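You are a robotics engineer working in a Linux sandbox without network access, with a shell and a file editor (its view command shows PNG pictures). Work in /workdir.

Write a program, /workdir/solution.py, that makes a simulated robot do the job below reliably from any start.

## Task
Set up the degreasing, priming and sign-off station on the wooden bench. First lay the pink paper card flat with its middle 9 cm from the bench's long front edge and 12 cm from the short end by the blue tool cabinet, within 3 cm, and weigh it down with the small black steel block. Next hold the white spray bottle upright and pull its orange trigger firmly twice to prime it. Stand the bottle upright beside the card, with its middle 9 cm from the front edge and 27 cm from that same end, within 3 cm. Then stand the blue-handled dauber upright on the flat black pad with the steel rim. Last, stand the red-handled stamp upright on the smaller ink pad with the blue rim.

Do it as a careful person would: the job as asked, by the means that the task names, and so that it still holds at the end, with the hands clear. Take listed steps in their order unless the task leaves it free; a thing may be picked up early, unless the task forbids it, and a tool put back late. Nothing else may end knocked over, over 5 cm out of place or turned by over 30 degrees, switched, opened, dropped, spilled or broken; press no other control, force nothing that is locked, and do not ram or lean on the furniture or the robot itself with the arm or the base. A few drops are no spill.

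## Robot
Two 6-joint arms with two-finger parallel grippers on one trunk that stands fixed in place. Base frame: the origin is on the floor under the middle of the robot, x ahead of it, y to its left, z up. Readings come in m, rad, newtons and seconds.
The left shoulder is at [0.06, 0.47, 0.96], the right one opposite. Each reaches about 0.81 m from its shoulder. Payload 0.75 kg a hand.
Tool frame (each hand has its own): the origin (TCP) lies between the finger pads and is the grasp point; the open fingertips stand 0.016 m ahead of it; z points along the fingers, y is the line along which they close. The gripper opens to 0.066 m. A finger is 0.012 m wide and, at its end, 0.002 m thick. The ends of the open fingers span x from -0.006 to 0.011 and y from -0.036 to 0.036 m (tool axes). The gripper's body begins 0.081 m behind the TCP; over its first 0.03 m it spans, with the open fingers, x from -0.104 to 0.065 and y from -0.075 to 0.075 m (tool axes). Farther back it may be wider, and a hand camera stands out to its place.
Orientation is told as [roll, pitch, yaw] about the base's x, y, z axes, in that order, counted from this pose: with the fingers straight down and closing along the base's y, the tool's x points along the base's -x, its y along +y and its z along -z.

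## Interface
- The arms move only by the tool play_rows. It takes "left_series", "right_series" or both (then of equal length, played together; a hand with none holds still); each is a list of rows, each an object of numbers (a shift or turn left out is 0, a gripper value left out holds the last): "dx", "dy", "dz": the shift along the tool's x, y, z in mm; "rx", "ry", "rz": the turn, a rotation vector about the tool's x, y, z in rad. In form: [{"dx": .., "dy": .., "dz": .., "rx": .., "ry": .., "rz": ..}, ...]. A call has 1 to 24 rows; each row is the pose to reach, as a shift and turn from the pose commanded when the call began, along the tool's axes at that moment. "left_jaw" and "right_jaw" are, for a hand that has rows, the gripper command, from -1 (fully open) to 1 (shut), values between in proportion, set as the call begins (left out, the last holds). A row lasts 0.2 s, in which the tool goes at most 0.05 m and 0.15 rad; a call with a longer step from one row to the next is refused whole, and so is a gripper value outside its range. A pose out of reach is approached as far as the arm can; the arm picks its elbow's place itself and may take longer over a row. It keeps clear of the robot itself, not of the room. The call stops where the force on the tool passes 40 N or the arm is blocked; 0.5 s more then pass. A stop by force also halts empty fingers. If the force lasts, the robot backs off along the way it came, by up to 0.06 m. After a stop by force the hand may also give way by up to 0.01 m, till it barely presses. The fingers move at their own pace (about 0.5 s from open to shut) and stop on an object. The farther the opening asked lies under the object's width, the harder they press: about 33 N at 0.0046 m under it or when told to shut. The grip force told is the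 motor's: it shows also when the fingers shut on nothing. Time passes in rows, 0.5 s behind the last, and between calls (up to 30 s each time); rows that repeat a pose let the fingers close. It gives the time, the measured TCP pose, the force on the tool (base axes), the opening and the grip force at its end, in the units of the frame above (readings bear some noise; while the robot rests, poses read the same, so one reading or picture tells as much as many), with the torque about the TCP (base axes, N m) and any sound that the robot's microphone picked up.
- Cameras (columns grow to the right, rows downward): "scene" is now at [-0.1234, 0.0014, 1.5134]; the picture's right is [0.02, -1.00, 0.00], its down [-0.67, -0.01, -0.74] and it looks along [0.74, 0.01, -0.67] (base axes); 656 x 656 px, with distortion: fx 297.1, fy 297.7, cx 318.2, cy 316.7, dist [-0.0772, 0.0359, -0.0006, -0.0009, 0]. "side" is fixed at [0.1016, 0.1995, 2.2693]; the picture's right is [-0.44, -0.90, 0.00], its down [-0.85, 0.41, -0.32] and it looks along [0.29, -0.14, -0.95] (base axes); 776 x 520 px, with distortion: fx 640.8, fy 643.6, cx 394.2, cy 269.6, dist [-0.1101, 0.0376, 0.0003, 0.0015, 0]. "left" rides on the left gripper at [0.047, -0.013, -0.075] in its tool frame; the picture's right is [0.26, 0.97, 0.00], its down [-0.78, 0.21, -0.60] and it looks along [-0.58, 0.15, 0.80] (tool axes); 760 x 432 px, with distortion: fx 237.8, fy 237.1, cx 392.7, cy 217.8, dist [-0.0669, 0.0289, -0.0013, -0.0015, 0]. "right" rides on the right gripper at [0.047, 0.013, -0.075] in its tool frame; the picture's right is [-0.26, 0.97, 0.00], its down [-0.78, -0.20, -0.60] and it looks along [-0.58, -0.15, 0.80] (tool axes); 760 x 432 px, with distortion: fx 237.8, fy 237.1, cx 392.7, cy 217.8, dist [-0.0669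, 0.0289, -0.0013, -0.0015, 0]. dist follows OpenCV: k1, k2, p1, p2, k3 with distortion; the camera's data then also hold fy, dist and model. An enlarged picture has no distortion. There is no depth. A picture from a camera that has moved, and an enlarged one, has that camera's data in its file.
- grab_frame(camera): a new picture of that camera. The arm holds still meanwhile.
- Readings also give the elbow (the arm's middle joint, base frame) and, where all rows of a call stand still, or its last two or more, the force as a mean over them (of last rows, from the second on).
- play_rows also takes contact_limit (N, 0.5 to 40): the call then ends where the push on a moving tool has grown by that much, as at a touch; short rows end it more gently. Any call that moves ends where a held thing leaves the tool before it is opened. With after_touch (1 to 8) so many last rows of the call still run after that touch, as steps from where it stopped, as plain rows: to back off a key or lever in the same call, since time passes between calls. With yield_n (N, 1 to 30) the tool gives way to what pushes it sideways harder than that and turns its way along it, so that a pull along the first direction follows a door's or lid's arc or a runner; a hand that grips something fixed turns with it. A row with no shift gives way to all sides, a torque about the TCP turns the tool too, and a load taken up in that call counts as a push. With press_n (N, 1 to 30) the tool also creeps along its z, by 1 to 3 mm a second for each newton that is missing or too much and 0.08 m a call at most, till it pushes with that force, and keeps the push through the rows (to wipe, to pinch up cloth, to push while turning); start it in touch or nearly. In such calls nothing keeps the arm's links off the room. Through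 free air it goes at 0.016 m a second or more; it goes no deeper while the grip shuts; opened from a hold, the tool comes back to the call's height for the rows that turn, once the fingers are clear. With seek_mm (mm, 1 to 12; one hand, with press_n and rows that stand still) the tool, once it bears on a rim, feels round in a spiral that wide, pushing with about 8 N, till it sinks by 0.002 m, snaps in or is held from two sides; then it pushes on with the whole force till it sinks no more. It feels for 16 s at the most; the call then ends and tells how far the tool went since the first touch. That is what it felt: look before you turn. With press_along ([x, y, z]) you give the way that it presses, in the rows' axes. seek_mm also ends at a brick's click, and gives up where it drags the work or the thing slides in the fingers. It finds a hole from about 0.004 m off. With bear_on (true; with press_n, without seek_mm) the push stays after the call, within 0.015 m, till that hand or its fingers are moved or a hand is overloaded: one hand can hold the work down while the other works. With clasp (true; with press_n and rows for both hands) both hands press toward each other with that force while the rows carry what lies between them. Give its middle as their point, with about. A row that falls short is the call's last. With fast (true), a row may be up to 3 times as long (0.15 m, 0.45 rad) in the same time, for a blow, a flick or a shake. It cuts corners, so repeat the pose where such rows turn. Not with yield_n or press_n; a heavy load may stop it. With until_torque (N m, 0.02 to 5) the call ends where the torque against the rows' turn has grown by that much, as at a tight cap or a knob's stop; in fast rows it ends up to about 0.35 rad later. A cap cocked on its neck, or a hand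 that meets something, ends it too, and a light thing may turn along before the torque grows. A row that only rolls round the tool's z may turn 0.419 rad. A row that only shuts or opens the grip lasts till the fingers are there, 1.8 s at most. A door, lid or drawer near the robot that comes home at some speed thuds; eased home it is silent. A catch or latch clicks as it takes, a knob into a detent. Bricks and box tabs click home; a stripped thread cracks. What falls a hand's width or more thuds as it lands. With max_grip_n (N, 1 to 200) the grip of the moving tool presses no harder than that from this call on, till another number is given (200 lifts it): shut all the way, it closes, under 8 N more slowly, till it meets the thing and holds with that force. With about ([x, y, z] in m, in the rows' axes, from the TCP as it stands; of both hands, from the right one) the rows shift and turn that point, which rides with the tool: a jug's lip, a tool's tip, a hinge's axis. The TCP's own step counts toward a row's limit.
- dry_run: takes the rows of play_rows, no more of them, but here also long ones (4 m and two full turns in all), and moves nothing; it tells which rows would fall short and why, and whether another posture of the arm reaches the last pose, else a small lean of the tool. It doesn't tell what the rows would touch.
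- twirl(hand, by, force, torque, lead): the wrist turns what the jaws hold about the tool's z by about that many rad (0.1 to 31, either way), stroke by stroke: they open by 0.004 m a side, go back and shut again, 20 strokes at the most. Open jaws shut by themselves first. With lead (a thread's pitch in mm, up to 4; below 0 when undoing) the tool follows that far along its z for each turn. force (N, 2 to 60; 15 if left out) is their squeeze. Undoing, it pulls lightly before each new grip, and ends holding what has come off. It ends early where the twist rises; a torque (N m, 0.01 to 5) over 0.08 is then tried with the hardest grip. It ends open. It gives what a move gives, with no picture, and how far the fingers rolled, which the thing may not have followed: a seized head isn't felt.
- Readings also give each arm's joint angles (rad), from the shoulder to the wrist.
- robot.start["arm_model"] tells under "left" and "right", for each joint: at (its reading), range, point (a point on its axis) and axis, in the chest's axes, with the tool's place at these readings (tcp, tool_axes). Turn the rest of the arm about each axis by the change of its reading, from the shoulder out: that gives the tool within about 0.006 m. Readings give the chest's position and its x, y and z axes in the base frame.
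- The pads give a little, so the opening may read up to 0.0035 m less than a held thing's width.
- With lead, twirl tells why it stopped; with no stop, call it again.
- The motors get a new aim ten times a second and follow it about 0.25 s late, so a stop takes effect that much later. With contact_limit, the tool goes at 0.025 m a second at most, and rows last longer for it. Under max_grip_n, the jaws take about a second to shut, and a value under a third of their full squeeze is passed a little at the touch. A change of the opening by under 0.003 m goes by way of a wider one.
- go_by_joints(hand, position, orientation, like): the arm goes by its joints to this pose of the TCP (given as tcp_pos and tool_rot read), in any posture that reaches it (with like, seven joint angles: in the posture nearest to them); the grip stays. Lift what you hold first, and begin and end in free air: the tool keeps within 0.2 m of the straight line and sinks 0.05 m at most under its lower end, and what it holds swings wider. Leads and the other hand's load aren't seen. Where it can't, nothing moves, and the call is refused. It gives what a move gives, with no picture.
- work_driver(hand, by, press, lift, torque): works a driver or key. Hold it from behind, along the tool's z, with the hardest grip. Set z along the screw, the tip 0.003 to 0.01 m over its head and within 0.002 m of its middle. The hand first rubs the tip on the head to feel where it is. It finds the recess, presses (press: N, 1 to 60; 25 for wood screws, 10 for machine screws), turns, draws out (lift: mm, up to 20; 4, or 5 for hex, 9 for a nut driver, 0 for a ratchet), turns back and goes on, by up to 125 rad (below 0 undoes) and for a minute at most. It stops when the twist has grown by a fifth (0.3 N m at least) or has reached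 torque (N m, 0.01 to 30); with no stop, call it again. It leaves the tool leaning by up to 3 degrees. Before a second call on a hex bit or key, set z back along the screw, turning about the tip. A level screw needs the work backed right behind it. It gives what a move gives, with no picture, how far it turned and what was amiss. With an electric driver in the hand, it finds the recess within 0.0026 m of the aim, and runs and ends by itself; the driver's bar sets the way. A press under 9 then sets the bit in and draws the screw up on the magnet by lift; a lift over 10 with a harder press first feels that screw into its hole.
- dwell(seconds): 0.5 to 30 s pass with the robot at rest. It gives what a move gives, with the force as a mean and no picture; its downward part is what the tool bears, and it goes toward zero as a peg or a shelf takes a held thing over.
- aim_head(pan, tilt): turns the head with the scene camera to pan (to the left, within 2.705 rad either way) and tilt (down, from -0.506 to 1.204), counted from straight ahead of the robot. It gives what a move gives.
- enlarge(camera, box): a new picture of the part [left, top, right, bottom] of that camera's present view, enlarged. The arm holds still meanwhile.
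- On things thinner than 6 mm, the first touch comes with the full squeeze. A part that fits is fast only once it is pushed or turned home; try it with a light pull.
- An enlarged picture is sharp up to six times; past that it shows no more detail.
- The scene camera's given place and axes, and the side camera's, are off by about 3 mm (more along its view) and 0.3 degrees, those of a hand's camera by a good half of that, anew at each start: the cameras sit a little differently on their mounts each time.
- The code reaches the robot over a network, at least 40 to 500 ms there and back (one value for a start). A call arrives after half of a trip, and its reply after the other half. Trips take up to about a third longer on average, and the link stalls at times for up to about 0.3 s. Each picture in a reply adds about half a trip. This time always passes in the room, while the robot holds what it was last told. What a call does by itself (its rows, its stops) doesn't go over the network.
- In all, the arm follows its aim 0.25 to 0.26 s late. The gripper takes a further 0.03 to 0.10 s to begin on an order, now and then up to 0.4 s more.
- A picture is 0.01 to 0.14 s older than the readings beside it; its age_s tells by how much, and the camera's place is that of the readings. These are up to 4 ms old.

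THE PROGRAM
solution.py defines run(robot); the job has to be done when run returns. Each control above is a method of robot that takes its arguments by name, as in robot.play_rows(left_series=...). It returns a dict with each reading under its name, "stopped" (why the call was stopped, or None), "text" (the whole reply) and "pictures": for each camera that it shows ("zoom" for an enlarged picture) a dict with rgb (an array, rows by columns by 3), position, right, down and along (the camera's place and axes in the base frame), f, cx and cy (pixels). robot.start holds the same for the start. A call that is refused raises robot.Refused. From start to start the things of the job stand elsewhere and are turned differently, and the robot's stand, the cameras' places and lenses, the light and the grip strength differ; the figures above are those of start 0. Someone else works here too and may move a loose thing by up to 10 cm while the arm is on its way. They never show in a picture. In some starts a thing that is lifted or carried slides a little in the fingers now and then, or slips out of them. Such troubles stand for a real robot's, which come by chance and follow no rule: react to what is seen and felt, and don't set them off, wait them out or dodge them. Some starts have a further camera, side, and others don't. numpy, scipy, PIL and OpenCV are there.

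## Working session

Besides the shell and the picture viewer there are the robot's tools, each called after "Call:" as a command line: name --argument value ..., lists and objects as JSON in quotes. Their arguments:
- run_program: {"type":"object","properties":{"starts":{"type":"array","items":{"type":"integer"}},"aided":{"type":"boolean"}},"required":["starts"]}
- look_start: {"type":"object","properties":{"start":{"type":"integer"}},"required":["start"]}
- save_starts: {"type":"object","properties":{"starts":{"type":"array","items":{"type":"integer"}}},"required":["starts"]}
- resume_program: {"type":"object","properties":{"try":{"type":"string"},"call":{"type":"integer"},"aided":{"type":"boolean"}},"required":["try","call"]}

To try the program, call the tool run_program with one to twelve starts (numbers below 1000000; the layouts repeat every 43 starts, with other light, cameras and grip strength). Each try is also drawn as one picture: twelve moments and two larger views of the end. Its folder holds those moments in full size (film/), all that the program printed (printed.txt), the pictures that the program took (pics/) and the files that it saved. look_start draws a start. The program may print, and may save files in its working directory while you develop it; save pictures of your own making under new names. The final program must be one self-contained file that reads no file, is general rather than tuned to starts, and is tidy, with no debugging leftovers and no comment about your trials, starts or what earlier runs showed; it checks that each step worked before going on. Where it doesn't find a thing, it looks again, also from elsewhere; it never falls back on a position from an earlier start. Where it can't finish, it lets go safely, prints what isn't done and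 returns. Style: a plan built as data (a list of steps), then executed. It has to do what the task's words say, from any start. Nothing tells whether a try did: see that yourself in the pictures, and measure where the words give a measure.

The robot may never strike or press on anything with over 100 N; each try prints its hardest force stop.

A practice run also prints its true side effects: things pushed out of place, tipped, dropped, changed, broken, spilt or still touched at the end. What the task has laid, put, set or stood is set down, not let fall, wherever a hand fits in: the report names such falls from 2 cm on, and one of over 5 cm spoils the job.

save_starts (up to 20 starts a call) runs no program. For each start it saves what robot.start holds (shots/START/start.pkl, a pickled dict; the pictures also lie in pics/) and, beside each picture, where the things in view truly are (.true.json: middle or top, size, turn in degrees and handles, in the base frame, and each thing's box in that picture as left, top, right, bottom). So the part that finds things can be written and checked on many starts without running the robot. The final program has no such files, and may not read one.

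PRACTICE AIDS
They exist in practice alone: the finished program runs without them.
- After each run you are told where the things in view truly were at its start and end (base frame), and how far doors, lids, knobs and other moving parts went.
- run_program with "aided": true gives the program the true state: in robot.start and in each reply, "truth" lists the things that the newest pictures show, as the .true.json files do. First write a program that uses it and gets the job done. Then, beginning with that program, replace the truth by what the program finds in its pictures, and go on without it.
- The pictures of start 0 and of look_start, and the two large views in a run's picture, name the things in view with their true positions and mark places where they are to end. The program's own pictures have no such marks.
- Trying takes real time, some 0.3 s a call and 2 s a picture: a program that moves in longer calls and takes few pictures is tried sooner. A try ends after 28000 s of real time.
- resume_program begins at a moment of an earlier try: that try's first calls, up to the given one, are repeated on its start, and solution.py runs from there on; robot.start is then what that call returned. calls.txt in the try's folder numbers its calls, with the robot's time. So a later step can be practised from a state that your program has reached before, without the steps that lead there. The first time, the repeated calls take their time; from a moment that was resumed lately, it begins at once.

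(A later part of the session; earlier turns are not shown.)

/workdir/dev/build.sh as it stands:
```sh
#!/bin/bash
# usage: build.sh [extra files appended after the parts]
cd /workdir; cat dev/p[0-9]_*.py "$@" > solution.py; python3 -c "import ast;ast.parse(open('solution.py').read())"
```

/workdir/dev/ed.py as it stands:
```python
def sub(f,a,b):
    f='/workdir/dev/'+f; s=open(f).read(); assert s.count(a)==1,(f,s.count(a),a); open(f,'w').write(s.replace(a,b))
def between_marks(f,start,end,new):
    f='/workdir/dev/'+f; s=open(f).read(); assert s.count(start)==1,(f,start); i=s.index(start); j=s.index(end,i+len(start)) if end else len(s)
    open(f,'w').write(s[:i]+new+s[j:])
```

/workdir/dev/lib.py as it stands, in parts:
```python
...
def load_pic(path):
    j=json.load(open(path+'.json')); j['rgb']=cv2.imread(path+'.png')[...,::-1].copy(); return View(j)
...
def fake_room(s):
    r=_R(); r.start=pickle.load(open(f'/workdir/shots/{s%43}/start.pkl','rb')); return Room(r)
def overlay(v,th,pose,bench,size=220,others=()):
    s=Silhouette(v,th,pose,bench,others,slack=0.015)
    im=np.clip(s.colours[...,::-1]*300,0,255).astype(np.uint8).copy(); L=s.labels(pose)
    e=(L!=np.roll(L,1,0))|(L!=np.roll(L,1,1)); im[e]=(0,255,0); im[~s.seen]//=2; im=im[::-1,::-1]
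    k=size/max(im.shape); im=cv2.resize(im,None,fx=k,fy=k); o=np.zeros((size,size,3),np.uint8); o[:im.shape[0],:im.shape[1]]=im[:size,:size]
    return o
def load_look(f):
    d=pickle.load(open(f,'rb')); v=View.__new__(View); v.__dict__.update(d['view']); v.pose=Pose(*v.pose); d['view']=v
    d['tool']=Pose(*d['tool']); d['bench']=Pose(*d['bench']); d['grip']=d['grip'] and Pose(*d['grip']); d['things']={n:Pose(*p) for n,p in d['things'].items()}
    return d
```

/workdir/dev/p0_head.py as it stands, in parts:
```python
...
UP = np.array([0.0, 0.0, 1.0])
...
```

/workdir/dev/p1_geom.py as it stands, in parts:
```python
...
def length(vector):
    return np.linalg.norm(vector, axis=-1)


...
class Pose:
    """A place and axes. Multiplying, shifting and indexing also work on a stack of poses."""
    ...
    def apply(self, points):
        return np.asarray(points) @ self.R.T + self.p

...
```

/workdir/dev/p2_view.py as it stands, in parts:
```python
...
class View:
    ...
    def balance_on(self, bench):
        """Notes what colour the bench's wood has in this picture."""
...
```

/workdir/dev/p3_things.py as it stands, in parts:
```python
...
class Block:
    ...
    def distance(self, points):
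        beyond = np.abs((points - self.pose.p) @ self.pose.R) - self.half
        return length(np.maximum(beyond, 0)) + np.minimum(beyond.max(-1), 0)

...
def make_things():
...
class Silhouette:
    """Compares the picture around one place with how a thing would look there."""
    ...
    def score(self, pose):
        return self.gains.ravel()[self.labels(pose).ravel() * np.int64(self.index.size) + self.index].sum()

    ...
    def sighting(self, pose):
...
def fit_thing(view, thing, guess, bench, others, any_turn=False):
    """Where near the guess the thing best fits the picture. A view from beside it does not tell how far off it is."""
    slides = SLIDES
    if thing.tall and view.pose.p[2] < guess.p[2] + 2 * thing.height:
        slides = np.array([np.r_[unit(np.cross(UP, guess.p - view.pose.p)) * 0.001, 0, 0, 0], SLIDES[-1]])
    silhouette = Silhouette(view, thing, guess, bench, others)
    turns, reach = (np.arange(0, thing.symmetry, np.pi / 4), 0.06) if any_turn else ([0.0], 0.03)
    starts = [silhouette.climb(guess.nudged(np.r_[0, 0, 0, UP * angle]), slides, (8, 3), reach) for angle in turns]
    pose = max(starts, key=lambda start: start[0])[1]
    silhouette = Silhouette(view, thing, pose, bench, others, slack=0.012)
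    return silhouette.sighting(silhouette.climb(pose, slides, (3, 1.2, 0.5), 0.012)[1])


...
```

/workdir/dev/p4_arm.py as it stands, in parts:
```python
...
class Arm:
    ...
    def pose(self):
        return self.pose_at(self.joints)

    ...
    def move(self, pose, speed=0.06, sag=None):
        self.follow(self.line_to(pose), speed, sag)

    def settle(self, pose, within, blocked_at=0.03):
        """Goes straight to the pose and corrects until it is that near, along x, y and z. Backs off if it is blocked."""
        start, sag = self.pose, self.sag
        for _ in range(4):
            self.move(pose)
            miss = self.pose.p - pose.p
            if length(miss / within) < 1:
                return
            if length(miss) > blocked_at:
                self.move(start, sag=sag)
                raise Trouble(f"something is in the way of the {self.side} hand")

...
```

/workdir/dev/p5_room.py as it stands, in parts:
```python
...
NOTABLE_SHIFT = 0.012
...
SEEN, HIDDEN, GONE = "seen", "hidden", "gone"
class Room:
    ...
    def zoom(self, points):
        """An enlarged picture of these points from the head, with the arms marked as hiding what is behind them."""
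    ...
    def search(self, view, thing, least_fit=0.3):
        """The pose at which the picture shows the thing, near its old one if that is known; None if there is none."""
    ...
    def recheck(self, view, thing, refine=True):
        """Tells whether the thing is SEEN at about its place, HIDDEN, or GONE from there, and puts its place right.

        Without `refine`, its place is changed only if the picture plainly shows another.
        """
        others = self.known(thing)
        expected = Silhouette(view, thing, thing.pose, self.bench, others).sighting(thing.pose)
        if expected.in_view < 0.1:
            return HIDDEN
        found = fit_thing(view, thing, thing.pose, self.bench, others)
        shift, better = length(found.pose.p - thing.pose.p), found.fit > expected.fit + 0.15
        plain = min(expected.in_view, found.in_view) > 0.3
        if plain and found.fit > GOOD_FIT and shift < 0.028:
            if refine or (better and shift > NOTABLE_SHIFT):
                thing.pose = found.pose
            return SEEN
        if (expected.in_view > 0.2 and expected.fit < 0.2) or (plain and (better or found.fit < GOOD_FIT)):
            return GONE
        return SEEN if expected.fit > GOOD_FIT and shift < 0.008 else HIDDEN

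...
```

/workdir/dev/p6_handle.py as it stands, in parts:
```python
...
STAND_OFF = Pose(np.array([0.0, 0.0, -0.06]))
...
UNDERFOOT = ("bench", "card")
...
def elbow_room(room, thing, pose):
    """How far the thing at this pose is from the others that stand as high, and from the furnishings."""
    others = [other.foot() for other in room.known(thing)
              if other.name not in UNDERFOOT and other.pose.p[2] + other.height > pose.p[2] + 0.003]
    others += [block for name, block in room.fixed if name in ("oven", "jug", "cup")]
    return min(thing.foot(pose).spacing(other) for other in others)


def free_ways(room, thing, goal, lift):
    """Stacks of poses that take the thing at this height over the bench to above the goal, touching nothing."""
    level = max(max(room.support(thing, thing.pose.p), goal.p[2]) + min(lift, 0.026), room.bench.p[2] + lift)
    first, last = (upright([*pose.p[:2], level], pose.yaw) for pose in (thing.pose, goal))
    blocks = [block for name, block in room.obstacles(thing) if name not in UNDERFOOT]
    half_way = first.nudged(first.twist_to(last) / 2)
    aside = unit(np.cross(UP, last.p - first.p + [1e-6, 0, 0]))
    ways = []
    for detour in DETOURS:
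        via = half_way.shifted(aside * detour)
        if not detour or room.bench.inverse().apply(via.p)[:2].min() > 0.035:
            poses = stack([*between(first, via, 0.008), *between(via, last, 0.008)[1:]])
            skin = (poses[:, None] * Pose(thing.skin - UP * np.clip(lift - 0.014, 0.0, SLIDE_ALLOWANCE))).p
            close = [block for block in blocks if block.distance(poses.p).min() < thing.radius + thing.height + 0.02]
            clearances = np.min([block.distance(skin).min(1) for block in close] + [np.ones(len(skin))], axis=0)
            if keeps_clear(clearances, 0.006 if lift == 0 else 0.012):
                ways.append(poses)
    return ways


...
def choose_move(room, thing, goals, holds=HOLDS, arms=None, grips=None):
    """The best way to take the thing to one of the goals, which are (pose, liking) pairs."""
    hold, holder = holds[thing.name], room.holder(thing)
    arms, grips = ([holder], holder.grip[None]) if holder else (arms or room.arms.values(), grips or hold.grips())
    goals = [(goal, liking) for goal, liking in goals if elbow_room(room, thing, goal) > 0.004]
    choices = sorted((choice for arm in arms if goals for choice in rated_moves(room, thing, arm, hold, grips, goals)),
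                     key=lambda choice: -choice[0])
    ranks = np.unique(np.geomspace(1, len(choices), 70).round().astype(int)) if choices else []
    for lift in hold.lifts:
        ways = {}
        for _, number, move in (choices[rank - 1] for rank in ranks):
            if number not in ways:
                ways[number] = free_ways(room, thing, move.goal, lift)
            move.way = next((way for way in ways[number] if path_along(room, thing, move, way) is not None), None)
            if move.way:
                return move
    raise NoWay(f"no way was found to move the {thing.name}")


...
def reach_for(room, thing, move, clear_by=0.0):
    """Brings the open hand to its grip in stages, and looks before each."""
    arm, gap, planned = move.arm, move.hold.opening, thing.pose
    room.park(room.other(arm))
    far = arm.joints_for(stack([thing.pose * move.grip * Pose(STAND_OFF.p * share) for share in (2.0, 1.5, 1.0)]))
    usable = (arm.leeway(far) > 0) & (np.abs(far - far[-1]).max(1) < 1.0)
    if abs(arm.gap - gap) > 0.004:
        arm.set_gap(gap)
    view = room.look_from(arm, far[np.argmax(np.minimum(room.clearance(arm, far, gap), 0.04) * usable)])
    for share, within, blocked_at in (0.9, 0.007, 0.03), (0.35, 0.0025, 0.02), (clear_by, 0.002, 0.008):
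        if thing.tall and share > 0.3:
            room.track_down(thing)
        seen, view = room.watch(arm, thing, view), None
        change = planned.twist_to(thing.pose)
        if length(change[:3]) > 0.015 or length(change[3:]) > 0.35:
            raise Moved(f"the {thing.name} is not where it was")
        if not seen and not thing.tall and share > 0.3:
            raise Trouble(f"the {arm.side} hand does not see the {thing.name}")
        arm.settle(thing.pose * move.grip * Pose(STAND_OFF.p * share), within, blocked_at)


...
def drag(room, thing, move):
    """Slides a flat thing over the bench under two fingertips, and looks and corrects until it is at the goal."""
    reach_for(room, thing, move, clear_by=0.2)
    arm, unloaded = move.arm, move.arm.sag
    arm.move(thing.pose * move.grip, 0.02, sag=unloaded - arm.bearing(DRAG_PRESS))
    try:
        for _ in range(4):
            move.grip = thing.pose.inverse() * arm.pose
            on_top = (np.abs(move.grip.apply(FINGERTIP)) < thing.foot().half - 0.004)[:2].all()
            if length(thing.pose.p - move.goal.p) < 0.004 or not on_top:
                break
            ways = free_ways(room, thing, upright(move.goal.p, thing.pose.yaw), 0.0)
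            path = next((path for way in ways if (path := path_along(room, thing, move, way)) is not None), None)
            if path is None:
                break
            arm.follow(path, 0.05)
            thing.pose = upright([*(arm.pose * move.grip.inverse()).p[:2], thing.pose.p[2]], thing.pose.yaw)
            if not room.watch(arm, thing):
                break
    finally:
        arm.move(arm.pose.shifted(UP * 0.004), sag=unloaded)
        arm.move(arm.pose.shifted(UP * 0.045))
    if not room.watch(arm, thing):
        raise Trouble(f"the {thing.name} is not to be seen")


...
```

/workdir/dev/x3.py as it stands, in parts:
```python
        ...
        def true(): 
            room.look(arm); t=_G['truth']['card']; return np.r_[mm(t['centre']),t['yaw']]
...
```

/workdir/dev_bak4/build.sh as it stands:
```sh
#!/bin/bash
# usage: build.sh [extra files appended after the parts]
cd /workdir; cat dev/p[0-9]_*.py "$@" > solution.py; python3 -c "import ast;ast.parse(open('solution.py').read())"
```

```bash
cd /workdir; grep -h -A14 "heat dial" shots/33/pics/*scene.true.json | tr -d ' \n' | cut -c1-400; echo; python3 - <<'E'
import json,glob
for f in glob.glob('/workdir/shots/33/pics/*.true.json'):
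    j=json.load(open(f))
    for t in (j if isinstance(j,list) else j['things']):
        if 'oven' in t['name']: print(t)
    break
E
grep -n "ink pad" runs/023_start33/trace.txt | head; cat > /tmp/v.py <<'E'
exec(open('/workdir/dev/lib.py').read())
run='/workdir/runs/023_start33'; T=make_things(); d=load_look(run+'/look120.pkl'); ims=[]
d0=load_look(sorted(glob.glob(run+'/look*.pkl'))[0]); th=T['ink pad']
for k,t in T.items(): t.pose=d0['things'][k]
oth=[o for o in T.values() if o is not th]
for f in sorted(glob.glob(run+'/pics/*zoom.png'))[1:3]:
    z=load_pic(f[:-4]); z.balance_on(d['bench']); ims.append(overlay(z,th,th.pose,d['bench'],300,oth)); print(Silhouette(z,th,th.pose,d['bench'],oth).sighting(th.pose))
for n in (120,128):
    d=load_look(run+f'/look{n}.pkl')
    for k,t in T.items(): t.pose=d['things'][k]
    ims.append(overlay(d['view'],th,th.pose,d['bench'],300,oth)); g=fit_thing(d['view'],th,th.pose,d['bench'],oth); print(Silhouette(d['view'],th,th.pose,d['bench'],oth).sighting(th.pose).fit,g.fit,g.pose.p-th.pose.p,np.degrees([th.pose.yaw,g.pose.yaw]))
cv2.imwrite('/workdir/m.png',np.hstack(ims))
E
python3 /tmp/v.py | grep -v "^ "
```

```text
{"time_s":0.0,"things":[{"name":"indexcard","centre":[0.388,-0.142,0.901],"size":[0.127,0.076,0.002],"yaw":-180.0,"tilt":0,"foot_top_z":[0.9,0.902],"box":[370,397,415,446]},{"name":"fittingbenchtop","top":[0.68,0.85,0.9],"size":[2.388,0.688],"yaw":-90.0},{"name":"settingblock","centre":[0.397,-0.333,0.912],"size":[0.04,0.03,0.025],"yaw":149.0,"tilt":0,"foot_top_z":[0.9,0.925],"box":[469,402,490,42

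{'name': 'warming oven door', 'centre': [0.661, -0.134, 1.215], 'handles': [[0.595, -0.285, 1.215]], 'moves': 'turns', 'axis': [0.0, 0.0, -1.0], 'pivot': [0.66, 0.058, 1.15], 'now': 0.0, 'shut_open': [0.0, 110.0], 'box': [507, 132, 697, 425]}
{'name': 'warming oven heat dial', 'centre': [0.644, -0.24, 0.972], 'handles': [[0.645, -0.24, 0.972]], 'moves': 'turns', 'axis': [1.0, 0.0, 0.0], 'pivot': [0.655, -0.24, 0.972], 'now': -0.0, 'shut_open': [0.0, 270.0], 'box': [524, 374, 542, 391]}
5:[7]   head ink pad seen (0.7, 0.49) moved [-3.   1.8] 0 true [-17.9   2. ]
20:[15]   hand ink pad seen (0.91, 0.32) moved [0. 0.] 0 true [-17.9   2. ]
25:[17]   hand ink pad seen (0.92, 0.34) moved [0. 0.] 0 true [-17.9   2. ]
62:[34]   hand ink pad seen (0.81, 0.15) moved [0. 0.] 0 true [-17.9   2. ]
70:[38]   hand ink pad seen (0.74, 0.16) moved [0. 0.] 0 true [-17.9   2. ]
75:[40]   hand ink pad seen (0.83, 0.56) moved [0. 0.] 0 true [-17.9   2. ]
80:[42]   hand ink pad seen (0.83, 0.75) moved [0. 0.] 0 true [-17.9   2. ]
90:[47]   hand ink pad seen (0.76, 0.83) moved [0. 0.] 0 true [-17.9   2. ]
213:[115] STEP stand the stamp on the ink pad
223:[120]   hand ink pad seen (0.57, 1.0) moved [0. 0.] 0 true [-17.9   2. ]
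Sighting(pose=Pose(p=array([ 0.52213665, -0.09201396,  0.9       ]), R=array([[-0.53912526, -0.84222559,  0.        ],
Sighting(pose=Pose(p=array([ 0.52213665, -0.09201396,  0.9       ]), R=array([[-0.53912526, -0.84222559,  0.        ],
0.5405001222340513 0.5707309923587809 [0.0012 0.0018 0.    ] [122.62411163 122.62411163]
0.5407905189674344 0.580201261054471 [0.00106 0.00174 0.     ] [122.62411163 121.76467493]
```

View /workdir/m.png

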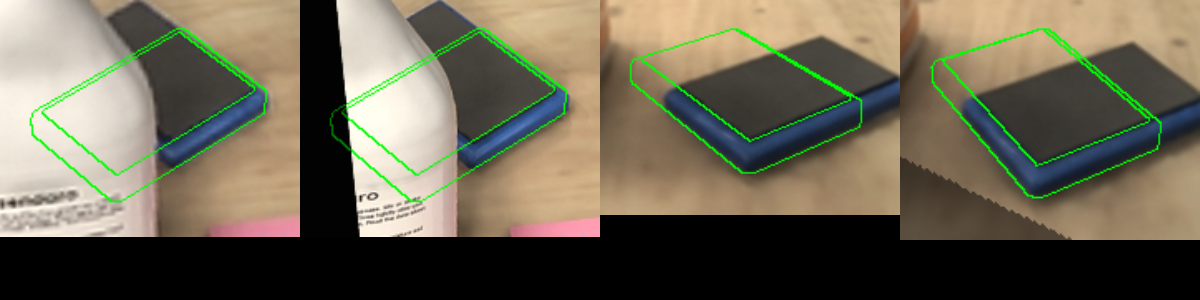

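```bash
cd /workdir; python3 - <<'E'
exec(open('/workdir/dev/ed.py').read())
f='p5_room.py'
sub(f,'''        found = fit_thing(view, thing, thing.pose, self.bench, others)
        shift, better = length(found.pose.p - thing.pose.p), found.fit > expected.fit + 0.15
''','''        found = fit_thing(view, thing, thing.pose, self.bench, others)
        if thing.flat and found.in_view > 0.4 and found.fit < 0.75:
            found = fit_thing(view, thing, found.pose, self.bench, others, any_turn=True)
        shift, better = length(found.pose.p - thing.pose.p), found.fit > expected.fit + 0.15
''')
sub(f,'            if refine or (better and shift > NOTABLE_SHIFT):','''            if refine or (better and (shift > NOTABLE_SHIFT or abs(np.sin(found.pose.yaw - thing.pose.yaw)) > 0.5)):''')
f='p6_handle.py'
sub(f,'''def free_ways(''','''def headroom(room, thing, pose):
    """How far the thing keeps from the furnishings while it is lowered to this pose."""
    skin = pose.apply(np.vstack([thing.skin, thing.skin + UP * 0.026]))
    return min(block.distance(skin).min() for name, block in room.fixed if name not in UNDERFOOT)


def free_ways(''')
sub(f,'''    goals = [(goal, liking) for goal, liking in goals if elbow_room(room, thing, goal) > 0.004]
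''','''    goals = [(goal, liking + 80 * min(space - 0.015, 0.0)) for goal, liking in goals
             if elbow_room(room, thing, goal) > 0.004 and (space := headroom(room, thing, goal)) > 0.005]
''')
sub(f,'(0.35, 0.0025, 0.02), (clear_by, 0.002, 0.008):','(0.35, 0.0025, 0.02), (clear_by, 0.002, 0.008):')
sub(f,'arm.settle(thing.pose * move.grip * Pose(STAND_OFF.p * share), within, blocked_at)','arm.settle(thing.pose * move.grip * Pose(STAND_OFF.p * share), within * np.array([1, 1, 1.6]), blocked_at)')
f='p4_arm.py'
sub(f,'''        for _ in range(4):
            self.move(pose)''','''        for attempt in range(4):
            self.move(pose)''')
sub(f,'if length(miss) > blocked_at:','if length(miss) > blocked_at + 0.003 * attempt:')
E
cat >> /tmp/v.py <<'E'
for f in sorted(glob.glob(run+'/pics/*zoom.png'))[1:3]:
    for k,t in T.items(): t.pose=d0['things'][k]
    z=load_pic(f[:-4]); z.balance_on(d['bench']); g=fit_thing(z,th,th.pose,d['bench'],oth,True); print('head',g.fit,g.in_view,g.pose.p,np.degrees(g.pose.yaw))
for n in (15,40,42,120,128):
    d=load_look(run+f'/look{n:03d}.pkl')
    for k,t in T.items(): t.pose=d['things'][k]
    g=fit_thing(d['view'],th,th.pose,d['bench'],oth,True); print(n,Silhouette(d['view'],th,th.pose,d['bench'],oth).sighting(th.pose).fit,g.fit,g.in_view,g.pose.p,np.degrees(g.pose.yaw))
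E
python3 /tmp/v.py | grep -v "^ " | tail -7; python3 dev/t7.py 26 14 30 34 39 29 19 18 | sed 's/.*| stam/stam/'
```

```text
head 0.6774330195798802 0.6372679045092838 [ 0.54568665 -0.09836396  0.9       ] -147.3758883748258
head 0.7410024022146523 0.6047326906222612 [ 0.54273665 -0.09681396  0.9       ] -147.3758883748258
15 0.8538520914533975 0.8961866456535138 0.4209891435464415 [ 0.54345665 -0.09543396  0.9       ] -145.31324031235485
40 0.8056093721932654 0.7731472661216922 0.6682196339434276 [ 0.54223665 -0.09691396  0.9       ] -147.3758883748258
42 0.8351579147977718 0.7928957367453096 0.8910576005091758 [ 0.54134665 -0.09570396  0.9       ] -145.31324031235485
120 0.5405001222340513 0.6786002043293259 1.0 [ 0.54218665 -0.09536396  0.9       ] -146.17267700505107
128 0.5407905189674344 0.6832479999113661 1.0 [ 0.54268665 -0.09536396  0.9       ] -145.9663069692291
stam r h-19 t52T (259,113)
stam r h-10 t52T (264,84)
stam r h4 t52T (283,170)
stam r h-40 t52T (280,160)
stam r h-1 t52T (268,102)
stam r h46 t66T (213,176)
stam r h-1 t52T (279,163)
stam r h-22 t45T (268,138)
```

```bash
cd /workdir; python3 - <<'E'
exec(open('/workdir/dev/ed.py').read())
f='p5_room.py'
between_marks(f,'''        expected = Silhouette(view, thing, thing.pose, self.bench, others).sighting(thing.pose)''','''        plain = ''','''        silhouette = Silhouette(view, thing, thing.pose, self.bench, others, slack=0.025)
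        expected = silhouette.sighting(thing.pose)
        if expected.in_view < 0.1:
            return HIDDEN
        found = fit_thing(view, thing, thing.pose, self.bench, others)
        shift = length(found.pose.p - thing.pose.p)
        better = silhouette.score(thing.pose) < 0.7 * silhouette.score(found.pose)
''')
f='p3_things.py'
sub(f,'''    turns, reach = (np.arange(0, thing.symmetry, np.pi / 4), 0.06) if any_turn else ([0.0], 0.03)
''','''    turns, reach = (0.0, np.pi / 2) if thing.flat else (0.0,), 0.03
    if any_turn:
        turns, reach = np.arange(0, thing.symmetry, np.pi / 4), 0.06
''')
E
cat > dev/t20.py <<'E'
# verdicts of recheck on all logged looks of some runs
exec(open('/workdir/dev/lib.py').read())
import os
stat=Counter()
for run in sorted(sum((glob.glob('/workdir/runs/'+a) for a in sys.argv[1:]),[])):
    room=fake_room(0)
    fs=sorted(glob.glob(run+'/look*.pkl')); d=load_look(fs[0])
    off=np.median([d['things'][n].p[:2]-np.array(d['truth'][n]['centre'][:2]) for n in ('card','stamp','block') if n in d['things'] and n in d['truth']],axis=0)
    for f in fs:
        d=load_look(f); room.bench=d['bench']
        for n,th in room.things.items():
            for k,t in room.things.items(): t.pose=d['things'].get(k)
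            if th.pose is None or n==d['held'] or length(th.pose.p-d['view'].pose.p)>0.32 or n not in d['truth']: continue
            b=th.pose; true=np.array(d['truth'][n]['centre'][:2])+off; r=room.recheck(d['view'],th,False); stat[n,r]+=1
            if th.pose is not b: print(os.path.basename(run),f[-7:-4],n,'err',round(length(b.p[:2]-true)*1000),'->',round(length(th.pose.p[:2]-true)*1000),'turn',round(np.degrees(th.pose.yaw-b.yaw)))
print(sorted(stat.items()))
E
(python3 dev/t20.py 023_start33 '023_start2[3-6]' > /tmp/a.txt & python3 dev/t20.py '023_start3[012]' '023_start2[78]' > /tmp/b.txt; wait); cat /tmp/a.txt /tmp/b.txt
```

```text
023_start23 147 bottle err 4 -> 15 turn 26
023_start25 021 card err 13 -> 2 turn -1
023_start26 160 stamp err 10 -> 2 turn 30
023_start33 022 card err 14 -> 1 turn 0
023_start33 115 dauber err 3 -> 3 turn 51
023_start33 120 ink pad err 21 -> 3 turn -269
023_start33 124 ink pad err 21 -> 3 turn -270
023_start33 128 ink pad err 21 -> 4 turn -270
023_start33 130 ink pad err 21 -> 3 turn -269
[(('block', 'hidden'), 57), (('block', 'seen'), 64), (('bottle', 'gone'), 4), (('bottle', 'hidden'), 68), (('bottle', 'seen'), 39), (('card', 'hidden'), 23), (('card', 'seen'), 115), (('dauber', 'hidden'), 7), (('dauber', 'seen'), 22), (('ink pad', 'gone'), 2), (('ink pad', 'hidden'), 52), (('ink pad', 'seen'), 51), (('primer pad', 'hidden'), 54), (('primer pad', 'seen'), 13), (('stamp', 'hidden'), 33), (('stamp', 'seen'), 71)]
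023_start27 042 card err 15 -> 1 turn 0
023_start28 021 card err 14 -> 2 turn 0
023_start30 021 card err 14 -> 4 turn 0
023_start31 042 card err 14 -> 2 turn 0
023_start32 049 card err 19 -> 1 turn 0
[(('block', 'hidden'), 63), (('block', 'seen'), 63), (('bottle', 'hidden'), 67), (('bottle', 'seen'), 39), (('card', 'hidden'), 34), (('card', 'seen'), 110), (('dauber', 'hidden'), 11), (('dauber', 'seen'), 23), (('ink pad', 'gone'), 5), (('ink pad', 'hidden'), 63), (('ink pad', 'seen'), 39), (('primer pad', 'hidden'), 39), (('primer pad', 'seen'), 21), (('stamp', 'hidden'), 51), (('stamp', 'seen'), 51)]
```

```bash
cd /workdir; python3 - <<'E'
exec(open('/workdir/dev/ed.py').read())
f='p5_room.py'
sub(f,'''            if refine or (better and (shift > NOTABLE_SHIFT or abs(np.sin(found.pose.yaw - thing.pose.yaw)) > 0.5)):''','''            notable = shift > NOTABLE_SHIFT or abs(np.sin(found.pose.yaw - thing.pose.yaw)) > 0.5
            if refine or (better and notable and not thing.tall):''')
E
bash dev/build.sh dev/dbg.py; grep -h " slid " runs/02[123]*/trace.txt | awk '{print $3}' | sort -n | uniq -c | tr '\n' ';'; echo; grep " slid " runs/02[123]*/trace.txt | python3 -c "
import sys,re
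for l in sys.stdin:
    m=re.search(r'(\d+_start\d+).*\[(\d+)\]\s+slid (\S+) z (\S+) true \((\S+), (\d+)',l)
    if m and (abs(float(m[4])-float(m[3])-float(m[5]))>5 or int(m[6])>4 or float(m[3])>3): print(*m.groups())
" | head -40
```

```text
    376 0.0;      4 2.0;      3 6.0;      1 10.0;      1 12.0;      1 20.0;
022_start14 193 0.0 36.5 33.0 7
022_start5 26 6.0 24.6 17.0 2
022_start5 29 6.0 32.7 25.0 2
022_start5 31 6.0 32.9 25.0 2
022_start5 216 0.0 42.6 29.0 13
022_start5 218 12.0 42.2 28.0 13
022_start5 221 10.0 52.8 38.0 14
022_start6 65 0.0 27.6 22.0 2
023_start26 155 0.0 39.2 36.0 6
023_start30 138 0.0 39.3 36.0 5
023_start32 30 0.0 27.0 21.0 1
023_start6 192 20.0 39.9 40.0 1
```

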